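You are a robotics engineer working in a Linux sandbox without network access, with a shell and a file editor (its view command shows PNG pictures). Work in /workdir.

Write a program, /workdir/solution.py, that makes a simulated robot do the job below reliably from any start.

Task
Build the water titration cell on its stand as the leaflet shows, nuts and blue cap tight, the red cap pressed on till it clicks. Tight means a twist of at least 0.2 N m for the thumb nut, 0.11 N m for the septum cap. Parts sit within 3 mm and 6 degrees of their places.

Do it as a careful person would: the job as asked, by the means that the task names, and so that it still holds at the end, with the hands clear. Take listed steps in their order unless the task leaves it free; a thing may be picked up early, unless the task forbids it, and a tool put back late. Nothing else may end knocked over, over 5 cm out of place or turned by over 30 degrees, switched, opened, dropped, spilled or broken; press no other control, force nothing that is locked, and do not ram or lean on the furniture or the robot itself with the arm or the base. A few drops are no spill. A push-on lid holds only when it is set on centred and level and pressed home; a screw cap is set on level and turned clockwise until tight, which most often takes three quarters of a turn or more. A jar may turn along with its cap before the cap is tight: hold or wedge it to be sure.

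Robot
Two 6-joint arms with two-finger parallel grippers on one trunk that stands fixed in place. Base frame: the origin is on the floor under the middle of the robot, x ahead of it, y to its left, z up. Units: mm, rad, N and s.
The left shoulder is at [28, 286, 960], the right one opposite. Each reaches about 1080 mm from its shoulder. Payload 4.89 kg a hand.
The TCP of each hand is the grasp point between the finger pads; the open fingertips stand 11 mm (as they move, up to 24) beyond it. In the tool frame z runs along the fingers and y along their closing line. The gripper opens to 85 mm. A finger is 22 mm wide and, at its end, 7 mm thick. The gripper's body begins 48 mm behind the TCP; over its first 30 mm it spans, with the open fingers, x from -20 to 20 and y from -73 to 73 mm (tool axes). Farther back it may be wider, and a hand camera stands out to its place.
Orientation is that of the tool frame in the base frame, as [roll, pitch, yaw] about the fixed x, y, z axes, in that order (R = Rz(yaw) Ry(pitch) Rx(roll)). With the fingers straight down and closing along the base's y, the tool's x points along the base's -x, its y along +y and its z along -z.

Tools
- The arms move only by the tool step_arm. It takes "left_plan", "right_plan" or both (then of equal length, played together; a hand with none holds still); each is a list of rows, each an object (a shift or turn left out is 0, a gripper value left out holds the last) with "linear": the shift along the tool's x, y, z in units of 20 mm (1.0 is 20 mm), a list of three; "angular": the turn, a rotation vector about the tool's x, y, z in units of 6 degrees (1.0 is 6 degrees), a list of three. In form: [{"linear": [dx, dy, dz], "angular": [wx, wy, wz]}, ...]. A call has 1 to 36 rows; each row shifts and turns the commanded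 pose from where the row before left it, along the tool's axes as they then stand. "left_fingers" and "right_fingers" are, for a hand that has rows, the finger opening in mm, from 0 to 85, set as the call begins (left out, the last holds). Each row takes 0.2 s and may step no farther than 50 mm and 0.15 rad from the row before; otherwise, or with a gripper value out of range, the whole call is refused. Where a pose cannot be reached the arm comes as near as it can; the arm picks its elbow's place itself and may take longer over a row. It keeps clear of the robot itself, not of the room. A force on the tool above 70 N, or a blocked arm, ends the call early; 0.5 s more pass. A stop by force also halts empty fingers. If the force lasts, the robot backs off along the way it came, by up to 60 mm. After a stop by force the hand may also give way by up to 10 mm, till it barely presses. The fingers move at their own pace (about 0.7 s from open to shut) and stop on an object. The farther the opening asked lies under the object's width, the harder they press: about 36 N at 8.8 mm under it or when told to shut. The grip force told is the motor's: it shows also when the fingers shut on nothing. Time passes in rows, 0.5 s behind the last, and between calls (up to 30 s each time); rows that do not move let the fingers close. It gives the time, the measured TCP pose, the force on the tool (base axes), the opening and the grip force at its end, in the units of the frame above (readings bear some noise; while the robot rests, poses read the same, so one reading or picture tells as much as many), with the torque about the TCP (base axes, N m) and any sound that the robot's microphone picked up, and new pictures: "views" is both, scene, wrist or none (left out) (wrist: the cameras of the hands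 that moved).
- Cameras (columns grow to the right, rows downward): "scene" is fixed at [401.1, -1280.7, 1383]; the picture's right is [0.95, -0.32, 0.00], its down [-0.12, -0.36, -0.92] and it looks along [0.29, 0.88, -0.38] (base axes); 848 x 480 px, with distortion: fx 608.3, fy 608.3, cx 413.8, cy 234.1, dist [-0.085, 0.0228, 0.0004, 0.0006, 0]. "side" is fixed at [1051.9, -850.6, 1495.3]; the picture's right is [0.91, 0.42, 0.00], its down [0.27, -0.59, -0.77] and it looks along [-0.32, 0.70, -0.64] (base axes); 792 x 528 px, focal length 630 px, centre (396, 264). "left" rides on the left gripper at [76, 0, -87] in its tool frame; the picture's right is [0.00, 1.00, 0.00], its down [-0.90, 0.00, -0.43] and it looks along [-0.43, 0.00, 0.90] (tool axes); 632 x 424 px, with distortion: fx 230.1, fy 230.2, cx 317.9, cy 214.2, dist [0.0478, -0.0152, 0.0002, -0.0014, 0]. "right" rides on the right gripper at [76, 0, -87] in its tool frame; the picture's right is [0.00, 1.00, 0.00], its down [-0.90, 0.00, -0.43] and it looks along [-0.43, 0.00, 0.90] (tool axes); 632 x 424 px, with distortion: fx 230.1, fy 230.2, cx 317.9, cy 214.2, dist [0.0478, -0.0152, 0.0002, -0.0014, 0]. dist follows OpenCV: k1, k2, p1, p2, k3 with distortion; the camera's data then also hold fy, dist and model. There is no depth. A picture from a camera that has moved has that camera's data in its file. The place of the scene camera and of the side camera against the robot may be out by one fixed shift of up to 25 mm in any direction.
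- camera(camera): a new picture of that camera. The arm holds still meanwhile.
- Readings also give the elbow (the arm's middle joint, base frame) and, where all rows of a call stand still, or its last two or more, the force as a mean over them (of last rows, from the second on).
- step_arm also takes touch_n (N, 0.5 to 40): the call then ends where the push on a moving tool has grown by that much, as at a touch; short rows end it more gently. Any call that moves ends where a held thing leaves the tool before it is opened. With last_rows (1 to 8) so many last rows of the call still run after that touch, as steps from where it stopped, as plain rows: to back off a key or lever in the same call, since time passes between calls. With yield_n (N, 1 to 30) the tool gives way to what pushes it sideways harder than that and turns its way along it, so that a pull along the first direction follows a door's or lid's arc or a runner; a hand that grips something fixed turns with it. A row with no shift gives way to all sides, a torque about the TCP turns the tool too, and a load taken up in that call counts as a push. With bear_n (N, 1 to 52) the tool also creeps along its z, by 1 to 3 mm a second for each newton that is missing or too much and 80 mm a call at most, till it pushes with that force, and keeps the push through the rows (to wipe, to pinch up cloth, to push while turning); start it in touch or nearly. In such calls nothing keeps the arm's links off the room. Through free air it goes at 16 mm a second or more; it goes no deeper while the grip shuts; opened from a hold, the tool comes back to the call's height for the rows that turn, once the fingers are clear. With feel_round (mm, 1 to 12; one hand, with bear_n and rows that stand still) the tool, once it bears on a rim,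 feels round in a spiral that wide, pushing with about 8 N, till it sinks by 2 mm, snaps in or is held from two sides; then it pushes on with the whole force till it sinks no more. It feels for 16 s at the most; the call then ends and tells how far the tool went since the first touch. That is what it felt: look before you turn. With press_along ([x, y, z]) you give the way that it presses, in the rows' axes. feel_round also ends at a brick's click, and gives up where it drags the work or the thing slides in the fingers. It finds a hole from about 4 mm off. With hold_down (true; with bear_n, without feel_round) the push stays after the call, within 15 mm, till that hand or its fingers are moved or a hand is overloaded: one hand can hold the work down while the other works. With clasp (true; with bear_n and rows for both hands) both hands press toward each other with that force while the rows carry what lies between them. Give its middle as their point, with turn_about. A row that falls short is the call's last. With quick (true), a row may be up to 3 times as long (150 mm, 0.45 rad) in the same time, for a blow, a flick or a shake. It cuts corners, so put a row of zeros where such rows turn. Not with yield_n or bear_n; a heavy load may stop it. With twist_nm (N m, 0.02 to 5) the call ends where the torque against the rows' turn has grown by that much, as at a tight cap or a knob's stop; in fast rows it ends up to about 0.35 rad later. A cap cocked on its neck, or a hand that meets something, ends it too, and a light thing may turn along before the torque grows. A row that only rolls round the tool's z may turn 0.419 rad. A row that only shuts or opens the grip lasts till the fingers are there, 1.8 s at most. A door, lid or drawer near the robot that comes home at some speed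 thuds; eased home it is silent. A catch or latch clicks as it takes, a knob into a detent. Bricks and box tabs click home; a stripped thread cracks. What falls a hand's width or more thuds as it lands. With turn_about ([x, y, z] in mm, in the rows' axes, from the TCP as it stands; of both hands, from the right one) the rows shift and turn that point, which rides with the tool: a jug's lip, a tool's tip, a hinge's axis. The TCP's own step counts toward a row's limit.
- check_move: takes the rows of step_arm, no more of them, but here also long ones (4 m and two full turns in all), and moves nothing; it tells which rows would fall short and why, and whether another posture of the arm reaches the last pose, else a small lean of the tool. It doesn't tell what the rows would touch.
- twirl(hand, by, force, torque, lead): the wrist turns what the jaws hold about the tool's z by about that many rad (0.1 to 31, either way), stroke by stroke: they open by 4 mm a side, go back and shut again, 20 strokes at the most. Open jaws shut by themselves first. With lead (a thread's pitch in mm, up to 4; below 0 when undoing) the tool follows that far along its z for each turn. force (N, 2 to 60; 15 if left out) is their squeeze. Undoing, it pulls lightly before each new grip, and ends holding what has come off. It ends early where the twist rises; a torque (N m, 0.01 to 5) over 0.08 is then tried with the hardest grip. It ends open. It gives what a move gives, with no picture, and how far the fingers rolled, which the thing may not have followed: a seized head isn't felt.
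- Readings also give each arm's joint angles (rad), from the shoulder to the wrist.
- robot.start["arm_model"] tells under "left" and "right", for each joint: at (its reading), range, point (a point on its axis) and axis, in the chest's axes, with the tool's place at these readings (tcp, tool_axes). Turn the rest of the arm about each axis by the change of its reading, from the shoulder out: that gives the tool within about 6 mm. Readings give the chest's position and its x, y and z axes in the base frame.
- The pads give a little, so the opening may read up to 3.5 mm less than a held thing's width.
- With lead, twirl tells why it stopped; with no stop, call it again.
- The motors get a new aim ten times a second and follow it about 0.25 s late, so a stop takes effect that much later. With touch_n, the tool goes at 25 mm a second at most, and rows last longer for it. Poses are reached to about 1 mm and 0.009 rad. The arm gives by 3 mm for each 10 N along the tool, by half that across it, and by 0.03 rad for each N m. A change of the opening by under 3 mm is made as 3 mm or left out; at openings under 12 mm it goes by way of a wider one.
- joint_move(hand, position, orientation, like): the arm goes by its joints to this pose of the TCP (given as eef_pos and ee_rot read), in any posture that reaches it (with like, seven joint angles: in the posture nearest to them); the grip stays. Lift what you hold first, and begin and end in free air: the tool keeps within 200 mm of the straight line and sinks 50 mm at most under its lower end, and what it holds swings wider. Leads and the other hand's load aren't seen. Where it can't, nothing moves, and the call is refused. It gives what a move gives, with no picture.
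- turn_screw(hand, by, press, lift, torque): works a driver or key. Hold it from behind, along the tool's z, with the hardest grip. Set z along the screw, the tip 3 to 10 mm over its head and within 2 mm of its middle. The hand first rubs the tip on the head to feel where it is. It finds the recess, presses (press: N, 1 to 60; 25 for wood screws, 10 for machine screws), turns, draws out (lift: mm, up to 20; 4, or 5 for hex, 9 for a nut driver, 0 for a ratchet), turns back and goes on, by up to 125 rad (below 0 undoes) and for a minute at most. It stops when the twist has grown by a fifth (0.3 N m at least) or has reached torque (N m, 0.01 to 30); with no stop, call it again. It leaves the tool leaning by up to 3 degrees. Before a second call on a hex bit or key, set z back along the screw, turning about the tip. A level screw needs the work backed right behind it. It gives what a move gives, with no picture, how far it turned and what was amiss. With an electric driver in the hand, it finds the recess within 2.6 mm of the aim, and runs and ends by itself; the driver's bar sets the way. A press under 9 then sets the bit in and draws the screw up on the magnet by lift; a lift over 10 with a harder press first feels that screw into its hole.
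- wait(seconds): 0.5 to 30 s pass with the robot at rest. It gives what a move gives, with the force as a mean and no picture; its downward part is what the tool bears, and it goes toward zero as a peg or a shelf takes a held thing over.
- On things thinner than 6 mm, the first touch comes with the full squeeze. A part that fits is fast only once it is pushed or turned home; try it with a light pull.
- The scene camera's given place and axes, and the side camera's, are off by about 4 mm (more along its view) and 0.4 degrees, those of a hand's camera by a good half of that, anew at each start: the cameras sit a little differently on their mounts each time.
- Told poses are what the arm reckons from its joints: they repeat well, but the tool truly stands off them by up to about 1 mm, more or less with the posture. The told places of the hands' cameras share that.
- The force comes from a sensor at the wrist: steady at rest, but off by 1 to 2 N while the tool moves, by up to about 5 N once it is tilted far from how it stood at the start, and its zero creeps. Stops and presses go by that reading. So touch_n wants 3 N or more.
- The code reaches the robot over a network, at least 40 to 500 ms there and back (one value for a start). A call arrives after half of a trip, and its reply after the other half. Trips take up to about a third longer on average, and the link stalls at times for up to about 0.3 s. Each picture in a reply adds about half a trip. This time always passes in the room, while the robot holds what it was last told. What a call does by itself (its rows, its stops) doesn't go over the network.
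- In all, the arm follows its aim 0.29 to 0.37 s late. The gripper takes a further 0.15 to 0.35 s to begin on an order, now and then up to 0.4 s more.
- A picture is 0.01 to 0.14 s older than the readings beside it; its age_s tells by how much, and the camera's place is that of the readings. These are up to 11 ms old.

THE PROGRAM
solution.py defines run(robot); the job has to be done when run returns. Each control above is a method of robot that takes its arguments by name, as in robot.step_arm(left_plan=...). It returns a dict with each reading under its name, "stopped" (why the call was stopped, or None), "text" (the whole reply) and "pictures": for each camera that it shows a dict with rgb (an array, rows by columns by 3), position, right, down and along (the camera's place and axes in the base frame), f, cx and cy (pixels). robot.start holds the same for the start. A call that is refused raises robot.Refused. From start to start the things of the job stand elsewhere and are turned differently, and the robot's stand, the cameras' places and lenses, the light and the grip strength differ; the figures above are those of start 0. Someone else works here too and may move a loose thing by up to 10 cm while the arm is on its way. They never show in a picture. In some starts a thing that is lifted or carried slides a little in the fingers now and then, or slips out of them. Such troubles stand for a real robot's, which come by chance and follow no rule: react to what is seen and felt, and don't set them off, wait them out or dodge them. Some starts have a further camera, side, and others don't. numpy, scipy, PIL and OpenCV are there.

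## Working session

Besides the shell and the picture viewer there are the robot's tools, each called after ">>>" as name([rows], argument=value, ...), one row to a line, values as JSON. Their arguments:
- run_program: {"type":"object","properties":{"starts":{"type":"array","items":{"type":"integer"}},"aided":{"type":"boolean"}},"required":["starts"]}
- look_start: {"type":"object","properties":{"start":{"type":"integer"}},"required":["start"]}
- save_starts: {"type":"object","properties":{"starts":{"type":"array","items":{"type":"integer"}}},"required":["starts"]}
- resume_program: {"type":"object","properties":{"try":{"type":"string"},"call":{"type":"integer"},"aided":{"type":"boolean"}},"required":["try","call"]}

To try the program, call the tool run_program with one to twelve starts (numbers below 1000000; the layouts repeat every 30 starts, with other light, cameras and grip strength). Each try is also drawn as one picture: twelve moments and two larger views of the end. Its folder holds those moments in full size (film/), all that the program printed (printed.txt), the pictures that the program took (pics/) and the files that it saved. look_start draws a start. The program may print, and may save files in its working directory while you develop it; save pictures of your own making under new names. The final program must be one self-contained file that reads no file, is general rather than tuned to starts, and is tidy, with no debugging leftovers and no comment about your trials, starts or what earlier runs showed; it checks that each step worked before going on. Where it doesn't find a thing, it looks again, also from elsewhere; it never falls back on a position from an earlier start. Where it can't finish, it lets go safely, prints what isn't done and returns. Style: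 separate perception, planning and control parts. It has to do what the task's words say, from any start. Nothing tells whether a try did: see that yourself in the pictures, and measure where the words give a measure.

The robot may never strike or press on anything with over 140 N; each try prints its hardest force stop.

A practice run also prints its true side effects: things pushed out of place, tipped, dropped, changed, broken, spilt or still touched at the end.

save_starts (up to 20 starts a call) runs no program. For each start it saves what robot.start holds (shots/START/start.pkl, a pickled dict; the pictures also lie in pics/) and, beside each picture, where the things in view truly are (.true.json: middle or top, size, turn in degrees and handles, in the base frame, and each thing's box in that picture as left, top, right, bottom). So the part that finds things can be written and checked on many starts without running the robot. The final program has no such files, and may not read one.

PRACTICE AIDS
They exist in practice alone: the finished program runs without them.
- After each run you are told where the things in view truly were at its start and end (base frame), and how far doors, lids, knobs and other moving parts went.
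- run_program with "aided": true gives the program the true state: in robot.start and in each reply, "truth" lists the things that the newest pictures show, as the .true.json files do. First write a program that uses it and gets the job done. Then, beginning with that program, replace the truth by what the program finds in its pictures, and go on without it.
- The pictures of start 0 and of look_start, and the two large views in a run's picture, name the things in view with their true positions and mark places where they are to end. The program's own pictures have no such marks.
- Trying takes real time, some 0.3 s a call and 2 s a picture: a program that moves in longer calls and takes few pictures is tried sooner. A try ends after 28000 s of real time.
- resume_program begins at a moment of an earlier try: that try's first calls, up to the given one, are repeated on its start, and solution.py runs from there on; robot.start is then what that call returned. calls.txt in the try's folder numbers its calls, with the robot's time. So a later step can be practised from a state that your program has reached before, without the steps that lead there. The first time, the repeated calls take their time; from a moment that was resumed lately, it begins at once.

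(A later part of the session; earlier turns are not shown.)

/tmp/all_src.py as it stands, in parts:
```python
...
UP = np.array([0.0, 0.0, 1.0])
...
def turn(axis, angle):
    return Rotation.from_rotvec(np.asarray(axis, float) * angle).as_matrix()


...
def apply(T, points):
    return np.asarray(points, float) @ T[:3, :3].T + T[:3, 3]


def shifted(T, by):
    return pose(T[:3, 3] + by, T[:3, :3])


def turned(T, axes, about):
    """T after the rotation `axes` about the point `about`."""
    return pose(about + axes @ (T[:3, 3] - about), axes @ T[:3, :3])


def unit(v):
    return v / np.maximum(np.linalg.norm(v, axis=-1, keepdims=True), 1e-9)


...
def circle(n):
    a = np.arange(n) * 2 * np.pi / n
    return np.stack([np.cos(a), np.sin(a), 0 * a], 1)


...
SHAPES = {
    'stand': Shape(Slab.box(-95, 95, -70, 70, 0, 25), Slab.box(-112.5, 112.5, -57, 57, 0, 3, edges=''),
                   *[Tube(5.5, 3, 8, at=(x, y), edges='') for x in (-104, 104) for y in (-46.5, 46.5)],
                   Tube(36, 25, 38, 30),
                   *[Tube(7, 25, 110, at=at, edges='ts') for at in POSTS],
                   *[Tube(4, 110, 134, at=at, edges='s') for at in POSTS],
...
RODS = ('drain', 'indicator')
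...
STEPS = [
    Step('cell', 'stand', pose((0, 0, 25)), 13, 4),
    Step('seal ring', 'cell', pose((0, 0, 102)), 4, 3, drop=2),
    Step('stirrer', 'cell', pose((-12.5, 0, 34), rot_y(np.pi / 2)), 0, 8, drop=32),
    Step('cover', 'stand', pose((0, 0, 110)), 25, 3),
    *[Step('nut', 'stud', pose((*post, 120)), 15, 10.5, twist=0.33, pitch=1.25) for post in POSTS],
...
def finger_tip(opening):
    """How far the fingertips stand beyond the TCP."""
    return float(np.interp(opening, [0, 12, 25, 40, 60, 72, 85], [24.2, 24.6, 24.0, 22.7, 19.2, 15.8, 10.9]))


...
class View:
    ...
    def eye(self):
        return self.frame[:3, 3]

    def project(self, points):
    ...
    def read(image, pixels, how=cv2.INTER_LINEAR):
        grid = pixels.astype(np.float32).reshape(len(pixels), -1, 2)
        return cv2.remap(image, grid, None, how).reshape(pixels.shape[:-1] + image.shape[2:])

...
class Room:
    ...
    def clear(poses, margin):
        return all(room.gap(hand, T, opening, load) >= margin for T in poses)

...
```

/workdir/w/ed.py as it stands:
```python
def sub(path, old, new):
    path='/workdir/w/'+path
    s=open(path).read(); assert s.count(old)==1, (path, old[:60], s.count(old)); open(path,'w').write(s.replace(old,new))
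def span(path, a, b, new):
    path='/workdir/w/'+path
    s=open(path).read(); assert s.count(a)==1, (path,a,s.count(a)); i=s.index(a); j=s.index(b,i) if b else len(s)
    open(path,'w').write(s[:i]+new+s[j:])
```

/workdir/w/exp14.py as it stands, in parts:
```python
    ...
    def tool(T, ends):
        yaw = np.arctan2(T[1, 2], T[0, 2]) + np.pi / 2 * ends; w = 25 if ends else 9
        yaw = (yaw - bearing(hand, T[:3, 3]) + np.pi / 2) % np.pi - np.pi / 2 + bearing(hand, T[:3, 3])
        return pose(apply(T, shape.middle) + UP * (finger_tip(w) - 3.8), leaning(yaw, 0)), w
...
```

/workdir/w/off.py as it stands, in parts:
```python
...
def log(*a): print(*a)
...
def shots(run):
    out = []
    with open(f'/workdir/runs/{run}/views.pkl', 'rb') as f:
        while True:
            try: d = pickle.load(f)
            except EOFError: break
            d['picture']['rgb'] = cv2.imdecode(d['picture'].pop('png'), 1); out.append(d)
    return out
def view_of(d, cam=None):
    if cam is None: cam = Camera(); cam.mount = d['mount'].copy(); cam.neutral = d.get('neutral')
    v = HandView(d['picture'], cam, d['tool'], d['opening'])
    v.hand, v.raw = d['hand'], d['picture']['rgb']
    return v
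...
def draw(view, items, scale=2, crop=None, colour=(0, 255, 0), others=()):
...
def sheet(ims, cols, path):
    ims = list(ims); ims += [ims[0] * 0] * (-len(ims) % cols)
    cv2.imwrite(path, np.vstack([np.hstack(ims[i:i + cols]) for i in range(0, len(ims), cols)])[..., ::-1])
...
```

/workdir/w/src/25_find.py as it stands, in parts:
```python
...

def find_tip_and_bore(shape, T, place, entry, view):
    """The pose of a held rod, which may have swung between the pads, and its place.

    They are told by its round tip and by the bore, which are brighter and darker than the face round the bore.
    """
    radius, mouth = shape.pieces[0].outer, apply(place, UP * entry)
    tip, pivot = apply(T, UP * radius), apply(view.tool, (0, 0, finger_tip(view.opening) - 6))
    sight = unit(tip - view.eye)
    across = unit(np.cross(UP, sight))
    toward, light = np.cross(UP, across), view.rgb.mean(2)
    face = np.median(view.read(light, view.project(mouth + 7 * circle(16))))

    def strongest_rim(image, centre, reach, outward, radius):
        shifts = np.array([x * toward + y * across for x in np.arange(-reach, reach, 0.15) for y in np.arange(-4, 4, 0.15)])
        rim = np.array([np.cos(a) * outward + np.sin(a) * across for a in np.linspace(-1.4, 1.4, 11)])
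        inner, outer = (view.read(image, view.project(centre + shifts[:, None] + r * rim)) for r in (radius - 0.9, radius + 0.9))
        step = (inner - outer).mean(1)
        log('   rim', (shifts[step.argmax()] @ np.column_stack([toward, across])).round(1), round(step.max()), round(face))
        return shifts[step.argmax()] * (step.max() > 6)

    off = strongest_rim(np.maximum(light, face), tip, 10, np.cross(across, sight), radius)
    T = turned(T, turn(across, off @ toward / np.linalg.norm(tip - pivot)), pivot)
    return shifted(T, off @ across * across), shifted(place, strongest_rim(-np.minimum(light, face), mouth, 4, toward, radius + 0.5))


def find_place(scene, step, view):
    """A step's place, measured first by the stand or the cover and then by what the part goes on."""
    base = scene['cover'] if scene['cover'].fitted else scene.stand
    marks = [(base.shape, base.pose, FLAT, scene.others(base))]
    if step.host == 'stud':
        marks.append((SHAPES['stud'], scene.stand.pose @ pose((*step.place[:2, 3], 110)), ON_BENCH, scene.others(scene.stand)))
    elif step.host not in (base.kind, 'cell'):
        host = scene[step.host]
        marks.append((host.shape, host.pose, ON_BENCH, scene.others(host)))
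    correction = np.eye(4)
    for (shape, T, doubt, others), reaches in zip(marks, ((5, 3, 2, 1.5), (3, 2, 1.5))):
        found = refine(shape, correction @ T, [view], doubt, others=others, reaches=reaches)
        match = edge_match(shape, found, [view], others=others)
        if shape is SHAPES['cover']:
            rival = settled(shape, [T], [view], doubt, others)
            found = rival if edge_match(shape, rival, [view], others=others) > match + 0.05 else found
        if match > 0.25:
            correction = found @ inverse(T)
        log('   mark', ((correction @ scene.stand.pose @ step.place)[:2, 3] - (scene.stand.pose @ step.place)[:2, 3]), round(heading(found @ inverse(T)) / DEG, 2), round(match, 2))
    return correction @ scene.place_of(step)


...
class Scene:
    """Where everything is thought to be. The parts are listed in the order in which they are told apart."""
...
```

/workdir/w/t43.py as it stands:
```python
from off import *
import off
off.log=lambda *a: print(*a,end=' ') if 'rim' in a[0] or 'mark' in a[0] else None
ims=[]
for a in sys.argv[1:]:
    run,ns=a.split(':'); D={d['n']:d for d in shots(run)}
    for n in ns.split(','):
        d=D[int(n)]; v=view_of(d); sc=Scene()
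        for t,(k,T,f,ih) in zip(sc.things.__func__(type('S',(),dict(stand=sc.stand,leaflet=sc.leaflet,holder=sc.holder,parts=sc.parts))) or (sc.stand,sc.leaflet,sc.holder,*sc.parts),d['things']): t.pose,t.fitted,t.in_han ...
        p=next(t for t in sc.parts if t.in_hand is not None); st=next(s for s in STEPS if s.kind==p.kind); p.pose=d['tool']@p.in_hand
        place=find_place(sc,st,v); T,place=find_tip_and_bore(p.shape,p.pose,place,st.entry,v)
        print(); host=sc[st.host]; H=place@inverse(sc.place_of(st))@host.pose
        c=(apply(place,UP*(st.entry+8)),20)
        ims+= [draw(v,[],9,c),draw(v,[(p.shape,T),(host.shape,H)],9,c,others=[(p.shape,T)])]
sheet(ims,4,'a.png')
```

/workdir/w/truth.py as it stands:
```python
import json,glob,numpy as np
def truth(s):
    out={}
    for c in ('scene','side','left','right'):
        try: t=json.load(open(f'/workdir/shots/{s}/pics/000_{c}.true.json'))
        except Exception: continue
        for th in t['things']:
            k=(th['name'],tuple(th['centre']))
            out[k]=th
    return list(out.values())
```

View /workdir/w/a.png

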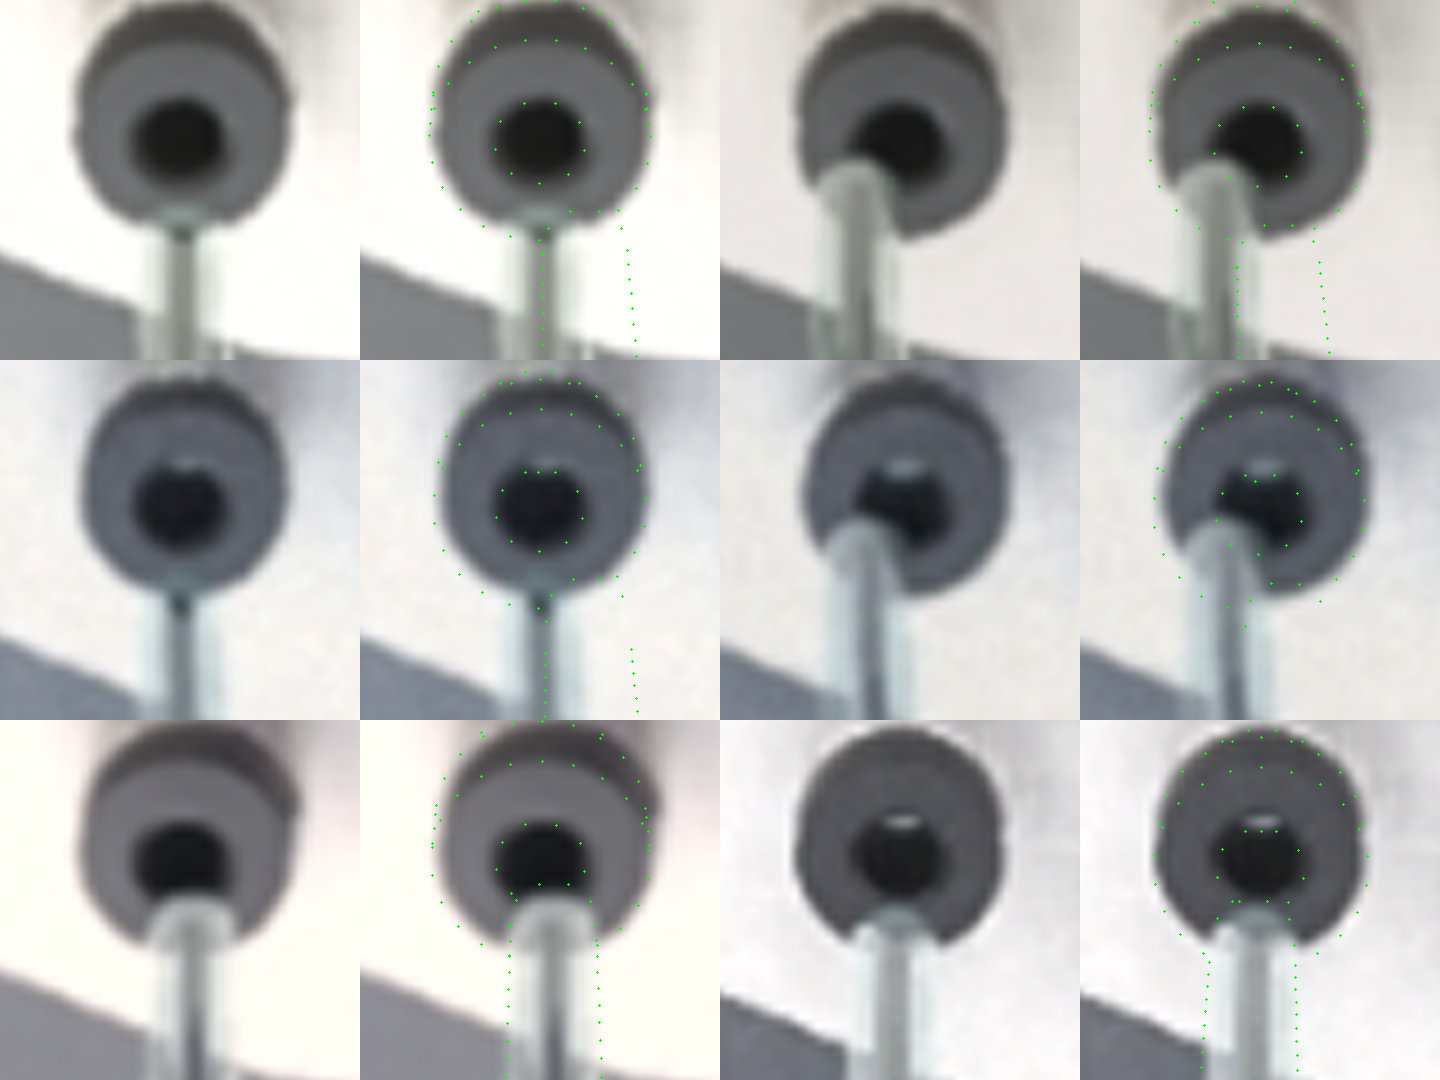

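```bash
cd /workdir/w && for s in 125; do echo "=== $s"; awk '/^PLAN indicator/{f=1} f' ../runs/029_start$s/log.txt | grep -v "locate\|shot" | sed -n 50,85p | cut -c1-190; done; echo ==== 146;  awk '/^PLAN drain/{f=1} /^PLAN indicator/{f=0} f' ../runs/029_start146/log.txt | grep -v "locate\|   #\|mark\|rival" | awk '/shot/{s=$0; next} {if(s)printf "%s ", s; s=""; print}' | cut -c1-150
```

```text
=== 125
   AIM indicator right yaw -161 vision [0.69 1.44] final [ 0.03 -3.23] force [1.76 0.36 7.51]
   #838 1701s r [831.1 -59.7 993.7] off [-1.1  0.8 -4.3] F [0.3 0.3 0.1] T [-0.08  0.06 -0.02] w 13.7 43.7   
   #839 1702s r [832.5 -60.  998.2] off [0.3 0.5 0.2] F [0.4 0.4 0.1] T [-0.09  0.07 -0.01] w 13.7 44.3   
   mark [-0.52  0.39] -0.66 0.77
   mark [0.41 0.12] -0.66 0.5
   rim [10.   0.5] 12 96
   rim [-0.7  1.1] 34 96
   TRUE indicator [13.1 -5.3  4.4] tilt 36
   #841 1704s r [840.6 -55.1 998.1] off [-0.2 -0.8 -0.1] F [ 0.   0.2 -0.6] T [-0.04 -0.03 -0.04] w 13.7 43.8 {'touch_n': 6}  
   #842 1706s r [840.6 -54.9 988.2] off [-0.2 -0.6  0. ] F [0.2 0.4 0.1] T [-0.07  0.   -0.03] w 13.7 44.3 {'touch_n': 4}  
   #843 1710s r [840.6 -55.6 950.8] off [-0.2 -1.3 38.7] F [ 0.4  0.6 -0.3] T [-0.09  0.04 -0.01] w 13.7 44.3 {'touch_n': 4} stopped in row 18 (right hand): touch 
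   #844 1711s r [840.6 -55.6 950.7] off [ 0.   0.  38.6] F [0.4 0.5 0.2] T [-0.09  0.07 -0.01] w 13.7 43.7 {'touch_n': 4} stopped in row 3 (right hand): touch 
   LEFT indicator 34.6 of 68
   #845 1724s r [845.2 -54.  915.8] off [  4.6   1.6 -34.9] F [1.9 0.7 6.9] T [-0.16  0.04 -0.02] w 13.7 44.0 {'feel_round': 5, 'bear_n': 14, 'press_along': [0.03, 0.0, 1.0]} stopped in row 
   LEFT after feeling -0.3
   AIM indicator right yaw -158 vision [0.68 1.4 ] final [-1.45 -0.43] force [1.48 0.25 6.76]
   #846 1727s r [845.2 -54.  915.8] off [0. 0. 0.] F [0.6 0.7 0.2] T [-0.13  0.08  0.  ] w 19.6 0.1 {'fingers': 20.0}  
   #847 1728s r [845.2 -54.1 960.6] off [ 0.  -0.1 -0.2] F [ 0.   0.5 -0.1] T [-0.06 -0.05 -0.03] w 19.6 0.0   
   #848 1730s r [845.2 -54.1 960.5] off [ 0.   0.  -0.1] F [ 0.   0.4 -0.4] T [-0.08 -0.01 -0.03] w 0.0 35.3 {'fingers': 0.0}  
   #849 1732s r [839.1 -49.4 960. ] off [ 0.5  0.7 -0.6] F [ 0.5  0.5 -0.3] T [-0.07  0.03 -0.02] w 0.0 35.4 {'touch_n': 6}  
   #850 1735s r [839.  -49.5 936.2] off [ 0.4  0.6 -0.7] F [0.2 0.9 0.1] T [-0.14  0.   -0.02] w 0.0 35.4 {'touch_n': 4}  
   TOP indicator -5.1
   TOP pressed -5.1 [-0.3  0.4  0.4] False
   #851 1736s r [839.  -49.5 936.2] off [ 0.4  0.5 -0.8] F [0.3 0.8 0.1] T [-0.13  0.02 -0.01] w 0.0 35.4   
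   #852 1738s r [838.7 -49.6 966.1] off [ 0.1  0.4 -0.9] F [ 0.1  0.4 -0.2] T [-0.07 -0.04 -0.02] w 0.0 35.8   
TROUBLE the indicator is not home
   #853 1739s r [838.7 -49.6 966. ] off [ 0.   0.  -0.1] F [ 0.2  0.5 -0.4] T [-0.08 -0.01 -0.03] w 0.0 35.3   
   #854 1741s r [838.7 -49.5 966.1] off [0.  0.1 0. ] F [ 0.2  0.5 -0.3] T [-0.06  0.01 -0.04] w 3.9 0.0 {'fingers': 4.0}  
   #855 1743s r [ 835.3  -50.9 1010.9] off [ 0.6 -0.1 -0.2] F [ 0.2  0.7 -0.2] T [-0.09  0.02 -0.02] w 3.9 0.1   
PLAN indicator right 2.7 tilt [8, 8] hold [-4.41  0.   98.27] 24
   #856 1745s r [837.4 -50.2 959.6] off [0.1 0.3 0.4] F [ 0.8  0.8 -1.2] T [-0.1   0.02 -0.03] w 24.1 0.0 {'fingers': 24.0}  
   seen indicator [-0.82  0.23  0.12] 0.05
TROUBLE the indicator is not where it was
   #858 1747s r [837.4 -50.2 959.6] off [0. 0. 0.] F [ 0.3  0.6 -0.7] T [-0.07  0.03 -0.03] w 24.1 0.1   
   #859 1749s r [837.3 -50.1 959.6] off [-0.1  0.1  0. ] F [ 0.3  0.6 -0.7] T [-0.02  0.02 -0.03] w 28.0 0.1 {'fingers': 28.1}  
   #860 1751s r [ 837.1  -50.1 1004.1] off [-0.3  0.1 -0.5] F [ 0.5  0.5 -0.7] T [-0.06  0.09 -0.04] w 28.0 0.1   
==== 146
PLAN drain left 2.1 tilt [2, 0] hold [ 0.   0.  96.6] 22
   shot 41    seen drain [-0.26  0.97  0.  ] 0.49
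   shot 42    rim [-1.7  2.7] 31 163
   rim [0.2 0.6] 77 163
   TRUE drain [ 2.2 -4.   0.6] tilt 1
   LEFT drain 70.4 of 70
   AIM drain left yaw 121 vision [ 0.49 -0.01] final [0.18 0.06] force [-0.87 -0.38  1.22]
   shot 43    rim [-3.7  0. ] 35 158
   rim [0.3 0.5] 74 158
   TRUE drain [ 4.  -3.   0.4] tilt 1
   LEFT drain 69.7 of 70
   AIM drain left yaw 121 vision [0.31 0.24] final [-1.04  0.27] force [-0.42 -0.09  1.48]
   shot 44    rim [-4.6  3.3] 34 151
   rim [-0.1  1.4] 60 151
   TRUE drain [ 5.8 -6.7 -0.8] tilt 4
   LEFT drain 44.8 of 70
   LEFT after feeling 39.3
   AIM drain left yaw 124 vision [1.14 0.4 ] final [ 1.11 -5.53] force [ 0.31 -1.53  8.12]
   shot 45    rim [ 0.7 -1.8] 38 159
   rim [-0.9  0.6] 70 159
   TRUE drain [13.6 -3.8  3.1] tilt 22
   LEFT drain 39.0 of 70
   LEFT after feeling -0.2
   AIM drain left yaw 127 vision [ 0.67 -0.13] final [-11.15   1.9 ] force [ 0.93 -1.71  7.05]
   TOP drain -6.4
   TOP pressed -6.4 [-0.4  0.5  1.2] False
TROUBLE the drain is not home
PLAN drain left 2.7 tilt [0, 0] hold [ 0.   0.  96.6] 22
   shot 46    seen drain [ 3.1  -0.91 -0.  ] 0.05
TROUBLE the drain is not where it was
   shot 52 STAGE drag drain left [ 16.43 -30.9    0.  ]
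   shot 53    seen drain [ 0.01  0.34 -0.47] 0.76
   shot 59 PLAN drain right 9.1 tilt [42, 45] hold [-20.39   0.    94.39] 22
   shot 60    seen drain [-1.36  0.35 -0.71] 0.78
   shot 61    rim [ 6.4 -4. ] 37 163
   rim [ 0.3 -0.4] 72 163
   TRUE drain [-2.2  4.2 -3.4] tilt 1
   LEFT drain 71.8 of 70
   AIM drain right yaw -149 vision [-1.43 -0.32] final [-1.27 -1.11] force [-0.04 -0.49  1.44]
   shot 62    rim [ 5.  -2.8] 37 170
   rim [ 0.5 -0.6] 73 170
   TRUE drain [-5.   7.8 -4.3] tilt 4
   LEFT drain 45.0 of 70
   LEFT after feeling 42.1
   AIM drain right yaw -149 vision [-1.7  -0.37] final [ 3.11 -0.6 ] force [-0.6  -0.17  8.13]
   shot 63    rim [ 2.8 -2.8] 31 166
   rim [ 0.5 -0.6] 76 166
   TRUE drain [-8.9 11.7 -3.7] tilt 10
   LEFT drain 41.8 of 70
   LEFT after feeling 38.4
   AIM drain right yaw -146 vision [-1.68 -0.47] final [-5.18  1.1 ] force [-0.68 -0.79  8.23]
   shot 64    rim [ 8. -4.] 40 170
   rim [ 0.3 -0.4] 76 170
   TRUE drain [-14.8  13.   -7.5] tilt 14
   LEFT drain 35.8 of 70
   LEFT after feeling -16.2
   AIM drain right yaw -143 vision [-1.84 -0.61] final [-16.99  -7.42] force [-4.05 -3.01  8.04]
   TOP drain -4.4
   TOP pressed -4.4 [-0.2  0.2  0.8] False
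TROUBLE the drain is not home
PLAN drain right 2.3 tilt [0, 0] hold [ 0.   0.  96.6] 22
   shot 65    seen drain [ 1.89  0.54 -0.  ] 0.04
TROUBLE the drain is not where it was
   shot 79 PLAN drain left 8.3 tilt [51, 38] hold [19.15  0.   94.89] 22
   shot 80    seen drain [-0.41  1.16  2.14] 0.42
   shot 81    rim [-8.2  2.7] 19 131
   rim [-3.2  3.3] 39 131
   TRUE drain [-0.8  1.5  3.2] tilt 1
   LEFT drain 68.6 of 70
   AIM drain left yaw 90 vision [-3.86  2.48] final [-4.16  2.95] force [-0.34 -0.07  0.6 ]
   shot 82    rim [ 9.4 -2.8] 33 116
   rim [-4.   3.9] 33 116
   TRUE drain [-4.8 -2.5  3.1] tilt 7
   LEFT drain 45.4 of 70
   LEFT after feeling 42.2
   AIM drain left yaw 86 vision [-4.21 -4.48] final [-5.2  -2.69] force [0.43 1.   8.4 ]
   shot 83    rim [ 0.4 -1.9] 42 147
   rim [-2.8 -2.8] 13 147
   TRUE drain [-4.8 -3.3  7.4] tilt 12
   LEFT drain 41.8 of 70
   LEFT after feeling 39.0
   AIM drain left yaw 85 vision [-2.89  2.58] final [-7.32  5.01] force [0.39 0.64 8.01]
   shot 84    rim [0.4 0.3] 40 138
   rim [-4.   3.9] 13 138
   TRUE drain [-4.1 -1.8 10.7] tilt 13
   LEFT drain 38.4 of 70
   LEFT after feeling 35.6
   AIM drain left yaw 84 vision [-5.16 -3.57] final [-8.85 -5.51] force [1.07 1.54 8.36]
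   shot 85    rim [-0.4 -0.4] 38 139
   rim [-2.4 -2.8] 13 139
   TRUE drain [-2.3 -1.4 13.6] tilt 14
   LEFT drain 35.6 of 70
   LEFT after feeling 32.1
   AIM drain left yaw 84 vision [-2.01  3.01] final [-6.83  2.87] force [1.04 1.79 8.57]
TROUBLE the drain does not go in
   shot 91 STAGE drain left 3.3 [792.61 396.28 748.49] 0.1 0.1 [15, 15] 12
   shot 92    seen drain [-0.42  1.15 -0.15] 0.76
   shot 98 PLAN drain left 8.5 tilt [42, 45] hold [20.39  0.   94.39] 22
   shot 99    seen drain [-1.98  0.33  2.48] 0.64
   shot 100    rim [-0.1  0. ] 71 135
   rim [ 1.4 -1.5] 15 135
   TRUE drain [ 2.9 -1.2  0.6] tilt 0
   LEFT drain 67.7 of 70
   AIM drain left yaw 90 vision [ 0.86 -2.52] final [ 0.41 -3.03] force [0.42 0.7  1.32]
   shot 101    rim [ 0.5 -0.3] 67 134
   rim [-1.5  0.6] 4 134
   TRUE drain [ 1.4 -1.1 -0.5] tilt 1
   LEFT drain 0.1 of 70
   AIM drain left yaw 90 vision [-0.48 -1.18] final [-0.48 -0.59] force [0.22 0.12 2.13]
   TOP drain 1.8
   TOP pressed 1.3 [ 0.63 -0.19 24.81] False
   TOP harder 0.9 [-1.35 -1.19 53.45] False
== checkpoint done10 call 1092 cpu 136
```

```bash
cd /workdir/w && python3 t43.py 029_start146:42,43,61,81,100,101 >/dev/null
```

```text
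(no output)
```

View /workdir/w/a.png

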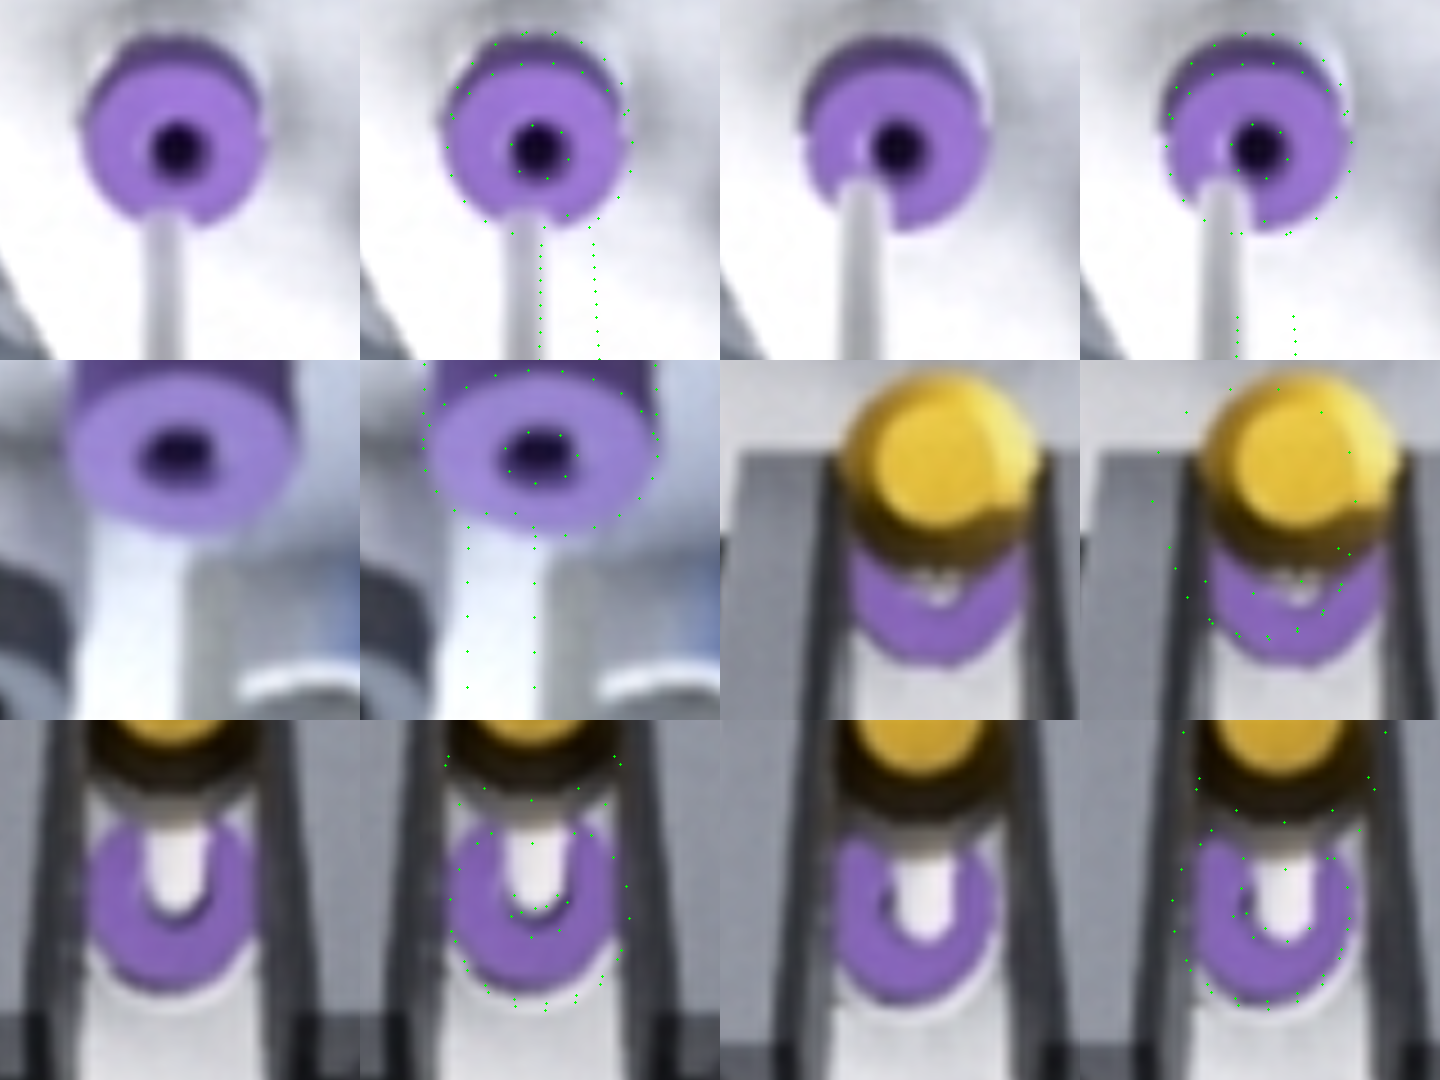

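```bash
cd /workdir/w && python3 - <<'E'
from ed import *
span('src/25_find.py', 'def find_tip_and_bore(', 'def find_place(', '''def find_tip_and_bore(shape, T, place, step, view):
    """The pose of a held rod, which may have swung between the pads, and its place.

    They are told by its round tip and by the bore, which are lighter and darker than the face round the bore.
    A tip that does not show against that face is taken to have swung away from the camera.
    """
    radius, mouth = shape.pieces[0].outer, apply(place, UP * step.entry)
    tip, pivot = apply(T, UP * radius), apply(view.tool, (0, 0, finger_tip(view.opening) - 6))
    toward = unit(np.cross(UP, view.tool[:3, 1]))
    toward *= np.sign(toward @ (view.eye - tip))
    across, light = np.cross(toward, UP), view.rgb.min(2)
    face = np.median(view.read(light, view.project(mouth + 7 * circle(16))))

    def on_face(points):
        sight = points - view.eye
        landing = view.eye + sight * (mouth[2] - view.eye[2]) / sight[..., 2:]
        return np.linalg.norm(landing - mouth, axis=-1) < SHAPES[step.host].radius - 1

    def strongest_rim(image, centre, reach, outward, radius, behind=()):
        shifts = np.array([x * toward + y * across for x in np.arange(-reach, reach, 0.15) for y in np.arange(-3, 3, 0.15)])
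        rim = [(np.cos(a) * outward + np.sin(a) * across, 0) for a in np.linspace(-1.4, 1.4, 11)]
        normals, back = map(np.array, zip(*rim, *itertools.product((across, -across), behind)))
        inner, outer = (centre + shifts[:, None] + r * normals - np.outer(back, outward) for r in (radius - 0.9, radius + 0.9))
        contrast = ((view.read(image, view.project(inner)) - view.read(image, view.project(outer))) * on_face(inner)).mean(1)
        log('   rim', (shifts[contrast.argmax()] @ np.column_stack([toward, across])).round(1), round(contrast.max()), round(face))
        return shifts[contrast.argmax()], contrast.max() > 6

    bore, seen = strongest_rim(-np.minimum(light, face), mouth, 3, toward, radius + 0.5)
    place = shifted(place, bore * seen)
    mouth = mouth + bore * seen
    off, seen = strongest_rim(np.maximum(light, face), tip, 12, np.cross(across, unit(tip - view.eye)), radius, (2, 4))
    off = off if seen else -7 * toward
    T = turned(T, turn(across, off @ toward / np.linalg.norm(tip - pivot)), pivot)
    return shifted(T, off @ across * across), place


''')
E
cat > t43.py <<'E'
from off import *
import off
ims=[]; notes=[]
off.log=lambda *a: notes.append(a) if 'rim' in a[0] else None
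def rod_shots(run):
    out=[]
    for d in shots(run):
        h=[t for t in d['things'] if t[3] is not None and t[0] in RODS]
        if h and d['opening']<16: out.append(d)
    return out
def one(d):
    v=view_of(d); sc=Scene()
    for t,(k,T,f,ih) in zip((sc.stand,sc.leaflet,sc.holder,*sc.parts),d['things']): t.pose,t.fitted,t.in_hand=T,f,ih
    p=next(t for t in sc.parts if t.in_hand is not None); st=next(s for s in STEPS if s.kind==p.kind); p.pose=d['tool']@p.in_hand
    notes.clear(); place=find_place(sc,st,v); T,place=find_tip_and_bore(p.shape,p.pose,place,st,v)
    r=p.shape.pieces[0].outer; c=apply(place,UP*(st.entry+4)); Z=5; im=draw(v,[],Z,(c,20)); o=(v.project(c)+0.5)*Z
    px=lambda P: tuple(np.round((v.project(P)+0.5)*Z-np.round(o)+20*Z).astype(int))
    tip=apply(T,UP*r); s=unit(tip-v.eye); a=unit(np.cross(UP,s)); b=np.cross(a,s)
    for x,y,_ in circle(16): cv2.circle(im,px(tip+r*(x*a+y*b)),1,(0,255,0),-1)
    for q in circle(12): cv2.circle(im,px(apply(place,UP*st.entry)+(r+.5)*q),1,(255,0,0),-1)
    cv2.putText(im,f"{d['run']}:{d['n']}",(2,12),0,.4,(255,0,0),1); cv2.putText(im,' '.join(f'{n[1][0]:.1f},{n[1][1]:.1f}/{n[2]}' for n in notes),(2,195),0,.38,(200,0,0),1)
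    return im
for a in sys.argv[1:]:
    run,_,ns=a.partition(':')
    for r in sorted(glob.glob(f'/workdir/runs/{run}*')):
        r=os.path.basename(r)
        for d in rod_shots(r):
            if not ns or str(d['n']) in ns.split(','): d['run']=r.replace('_start','.'); ims.append(one(d))
sheet(ims[:48],8,'a.png'); print(len(ims))
E
python3 t43.py 029
```

```text
45
```

View /workdir/w/a.png

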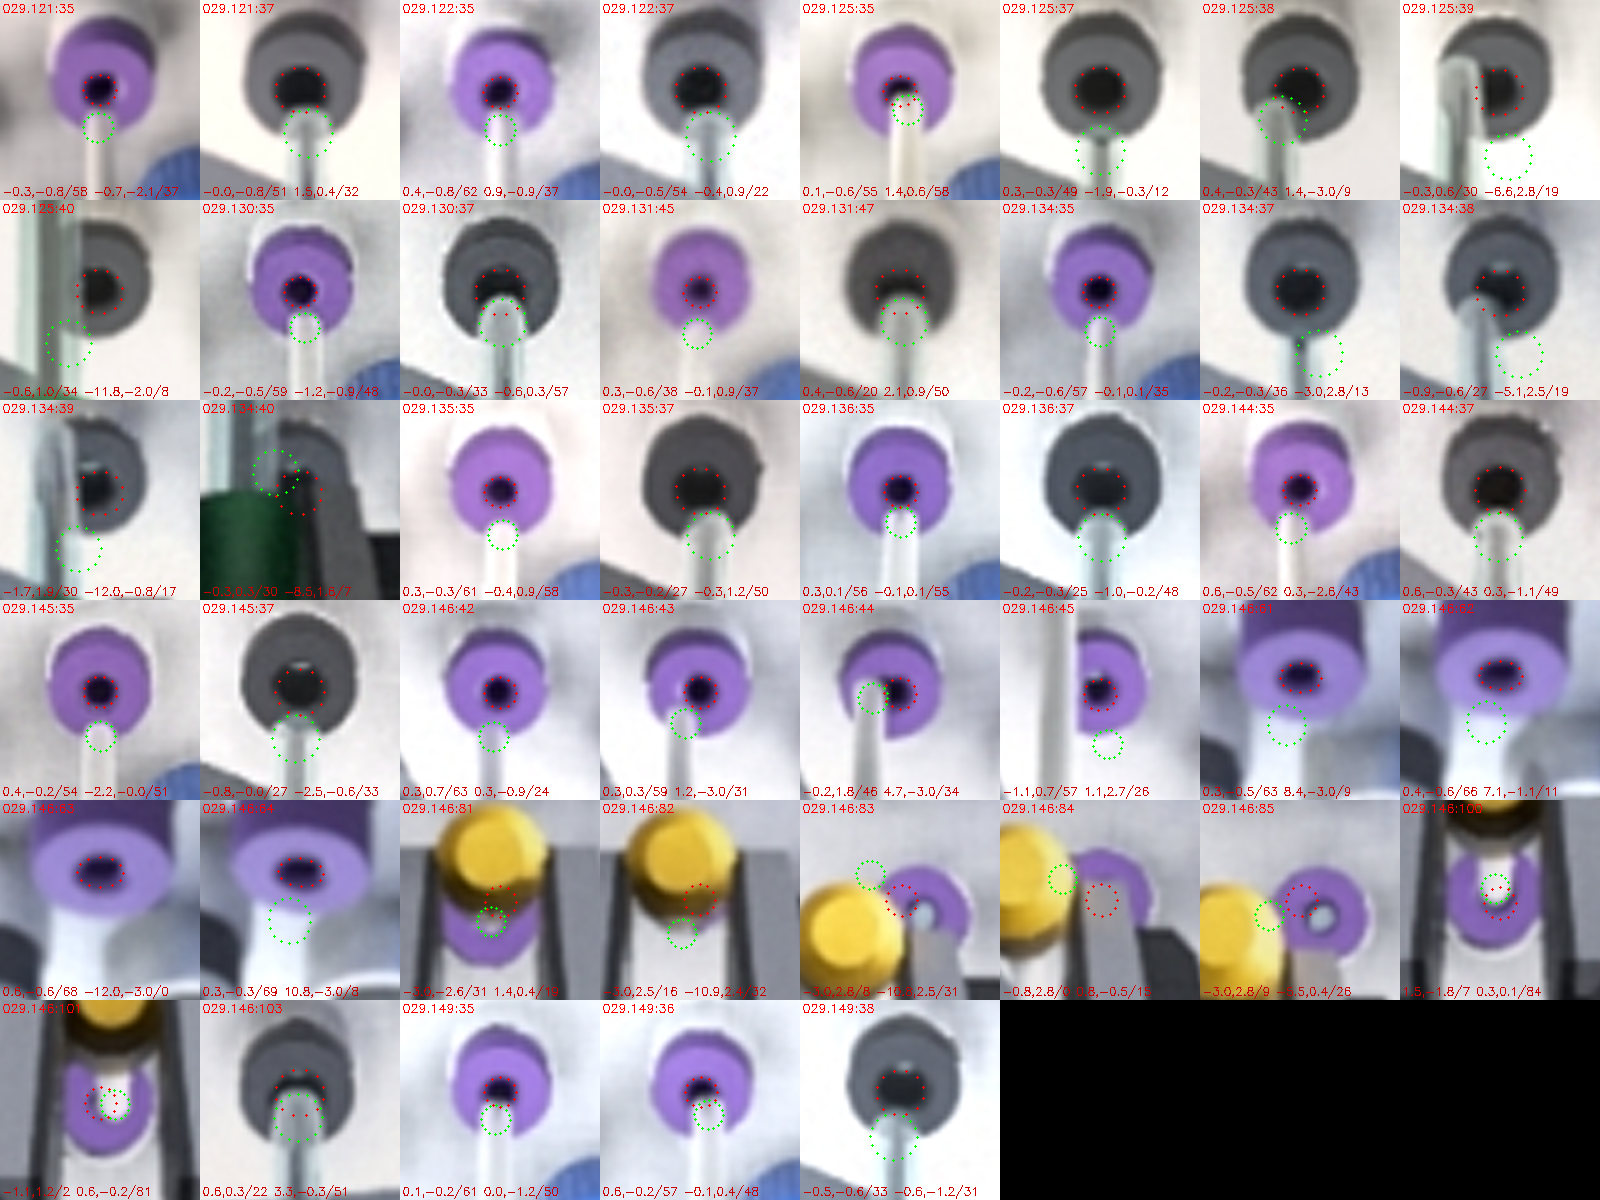

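```bash
cd /workdir/w && python3 - <<'E'
from ed import *
span('src/25_find.py', 'def find_tip_and_bore(', 'def find_place(', '''def find_tip_and_bore(shape, T, place, step, view):
    """The pose of a held rod, which may have swung between the pads, and its place.

    They are told by its round tip and by the bore, which are lighter and darker than the face round the bore.
    A tip that does not show against that face is taken to have swung away from the camera.
    """
    radius, mouth, across = shape.pieces[0].outer, apply(place, UP * step.entry), view.tool[:3, 1]
    T = shifted(T, across * (across @ (view.tool - T)[:3, 3]))
    tip, pivot = apply(T, UP * radius), apply(view.tool, (0, 0, finger_tip(view.opening) - 6))
    across = across * np.sign(np.cross(UP, across) @ (view.eye - tip))
    toward, light = np.cross(UP, across), view.rgb.min(2)
    face = np.median(view.read(light, view.project(mouth + 7 * circle(16))))

    def on_face(points):
        sight = points - view.eye
        landing = view.eye + sight * (mouth[2] - view.eye[2]) / sight[..., 2:]
        return np.linalg.norm(landing - mouth, axis=-1) < SHAPES[step.host].radius - 1.8

    def strongest_rim(image, centre, reach, outward, radius, behind=()):
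        shifts = np.array([x * toward + y * across for x, y in itertools.product(*(np.arange(-r, r, 0.15) for r in reach))])
        rim = [(np.cos(a) * outward + np.sin(a) * across, 0) for a in np.linspace(-1.4, 1.4, 11)]
        normals, back = map(np.array, zip(*rim, *itertools.product((across, -across), behind)))
        inner, outer = (centre + shifts[:, None] + r * normals - np.outer(back, outward) for r in (radius - 0.9, radius + 0.9))
        contrast = ((view.read(image, view.project(inner)) - view.read(image, view.project(outer))) * on_face(inner)).mean(1)
        log('   rim', (shifts[contrast.argmax()] @ np.column_stack([toward, across])).round(1), round(contrast.max()), round(face))
        return shifts[contrast.argmax()], contrast.max() > 10

    bore, seen = strongest_rim(-np.minimum(light, face), mouth, (2.5, 2.5), toward, radius + 0.5)
    place, mouth = shifted(place, bore * seen), mouth + bore * seen
    outward = np.cross(across, unit(tip - view.eye))
    off, seen = strongest_rim(np.clip(light, face, face + 90), tip, (12, 4.5), outward, radius, (2, 4))
    off = off if seen else -5 * toward
    T = turned(T, turn(across, off @ toward / np.linalg.norm(tip - pivot)), pivot)
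    return shifted(T, off @ across * across), place


''')
E
python3 t43.py 029
```

```text
45
```

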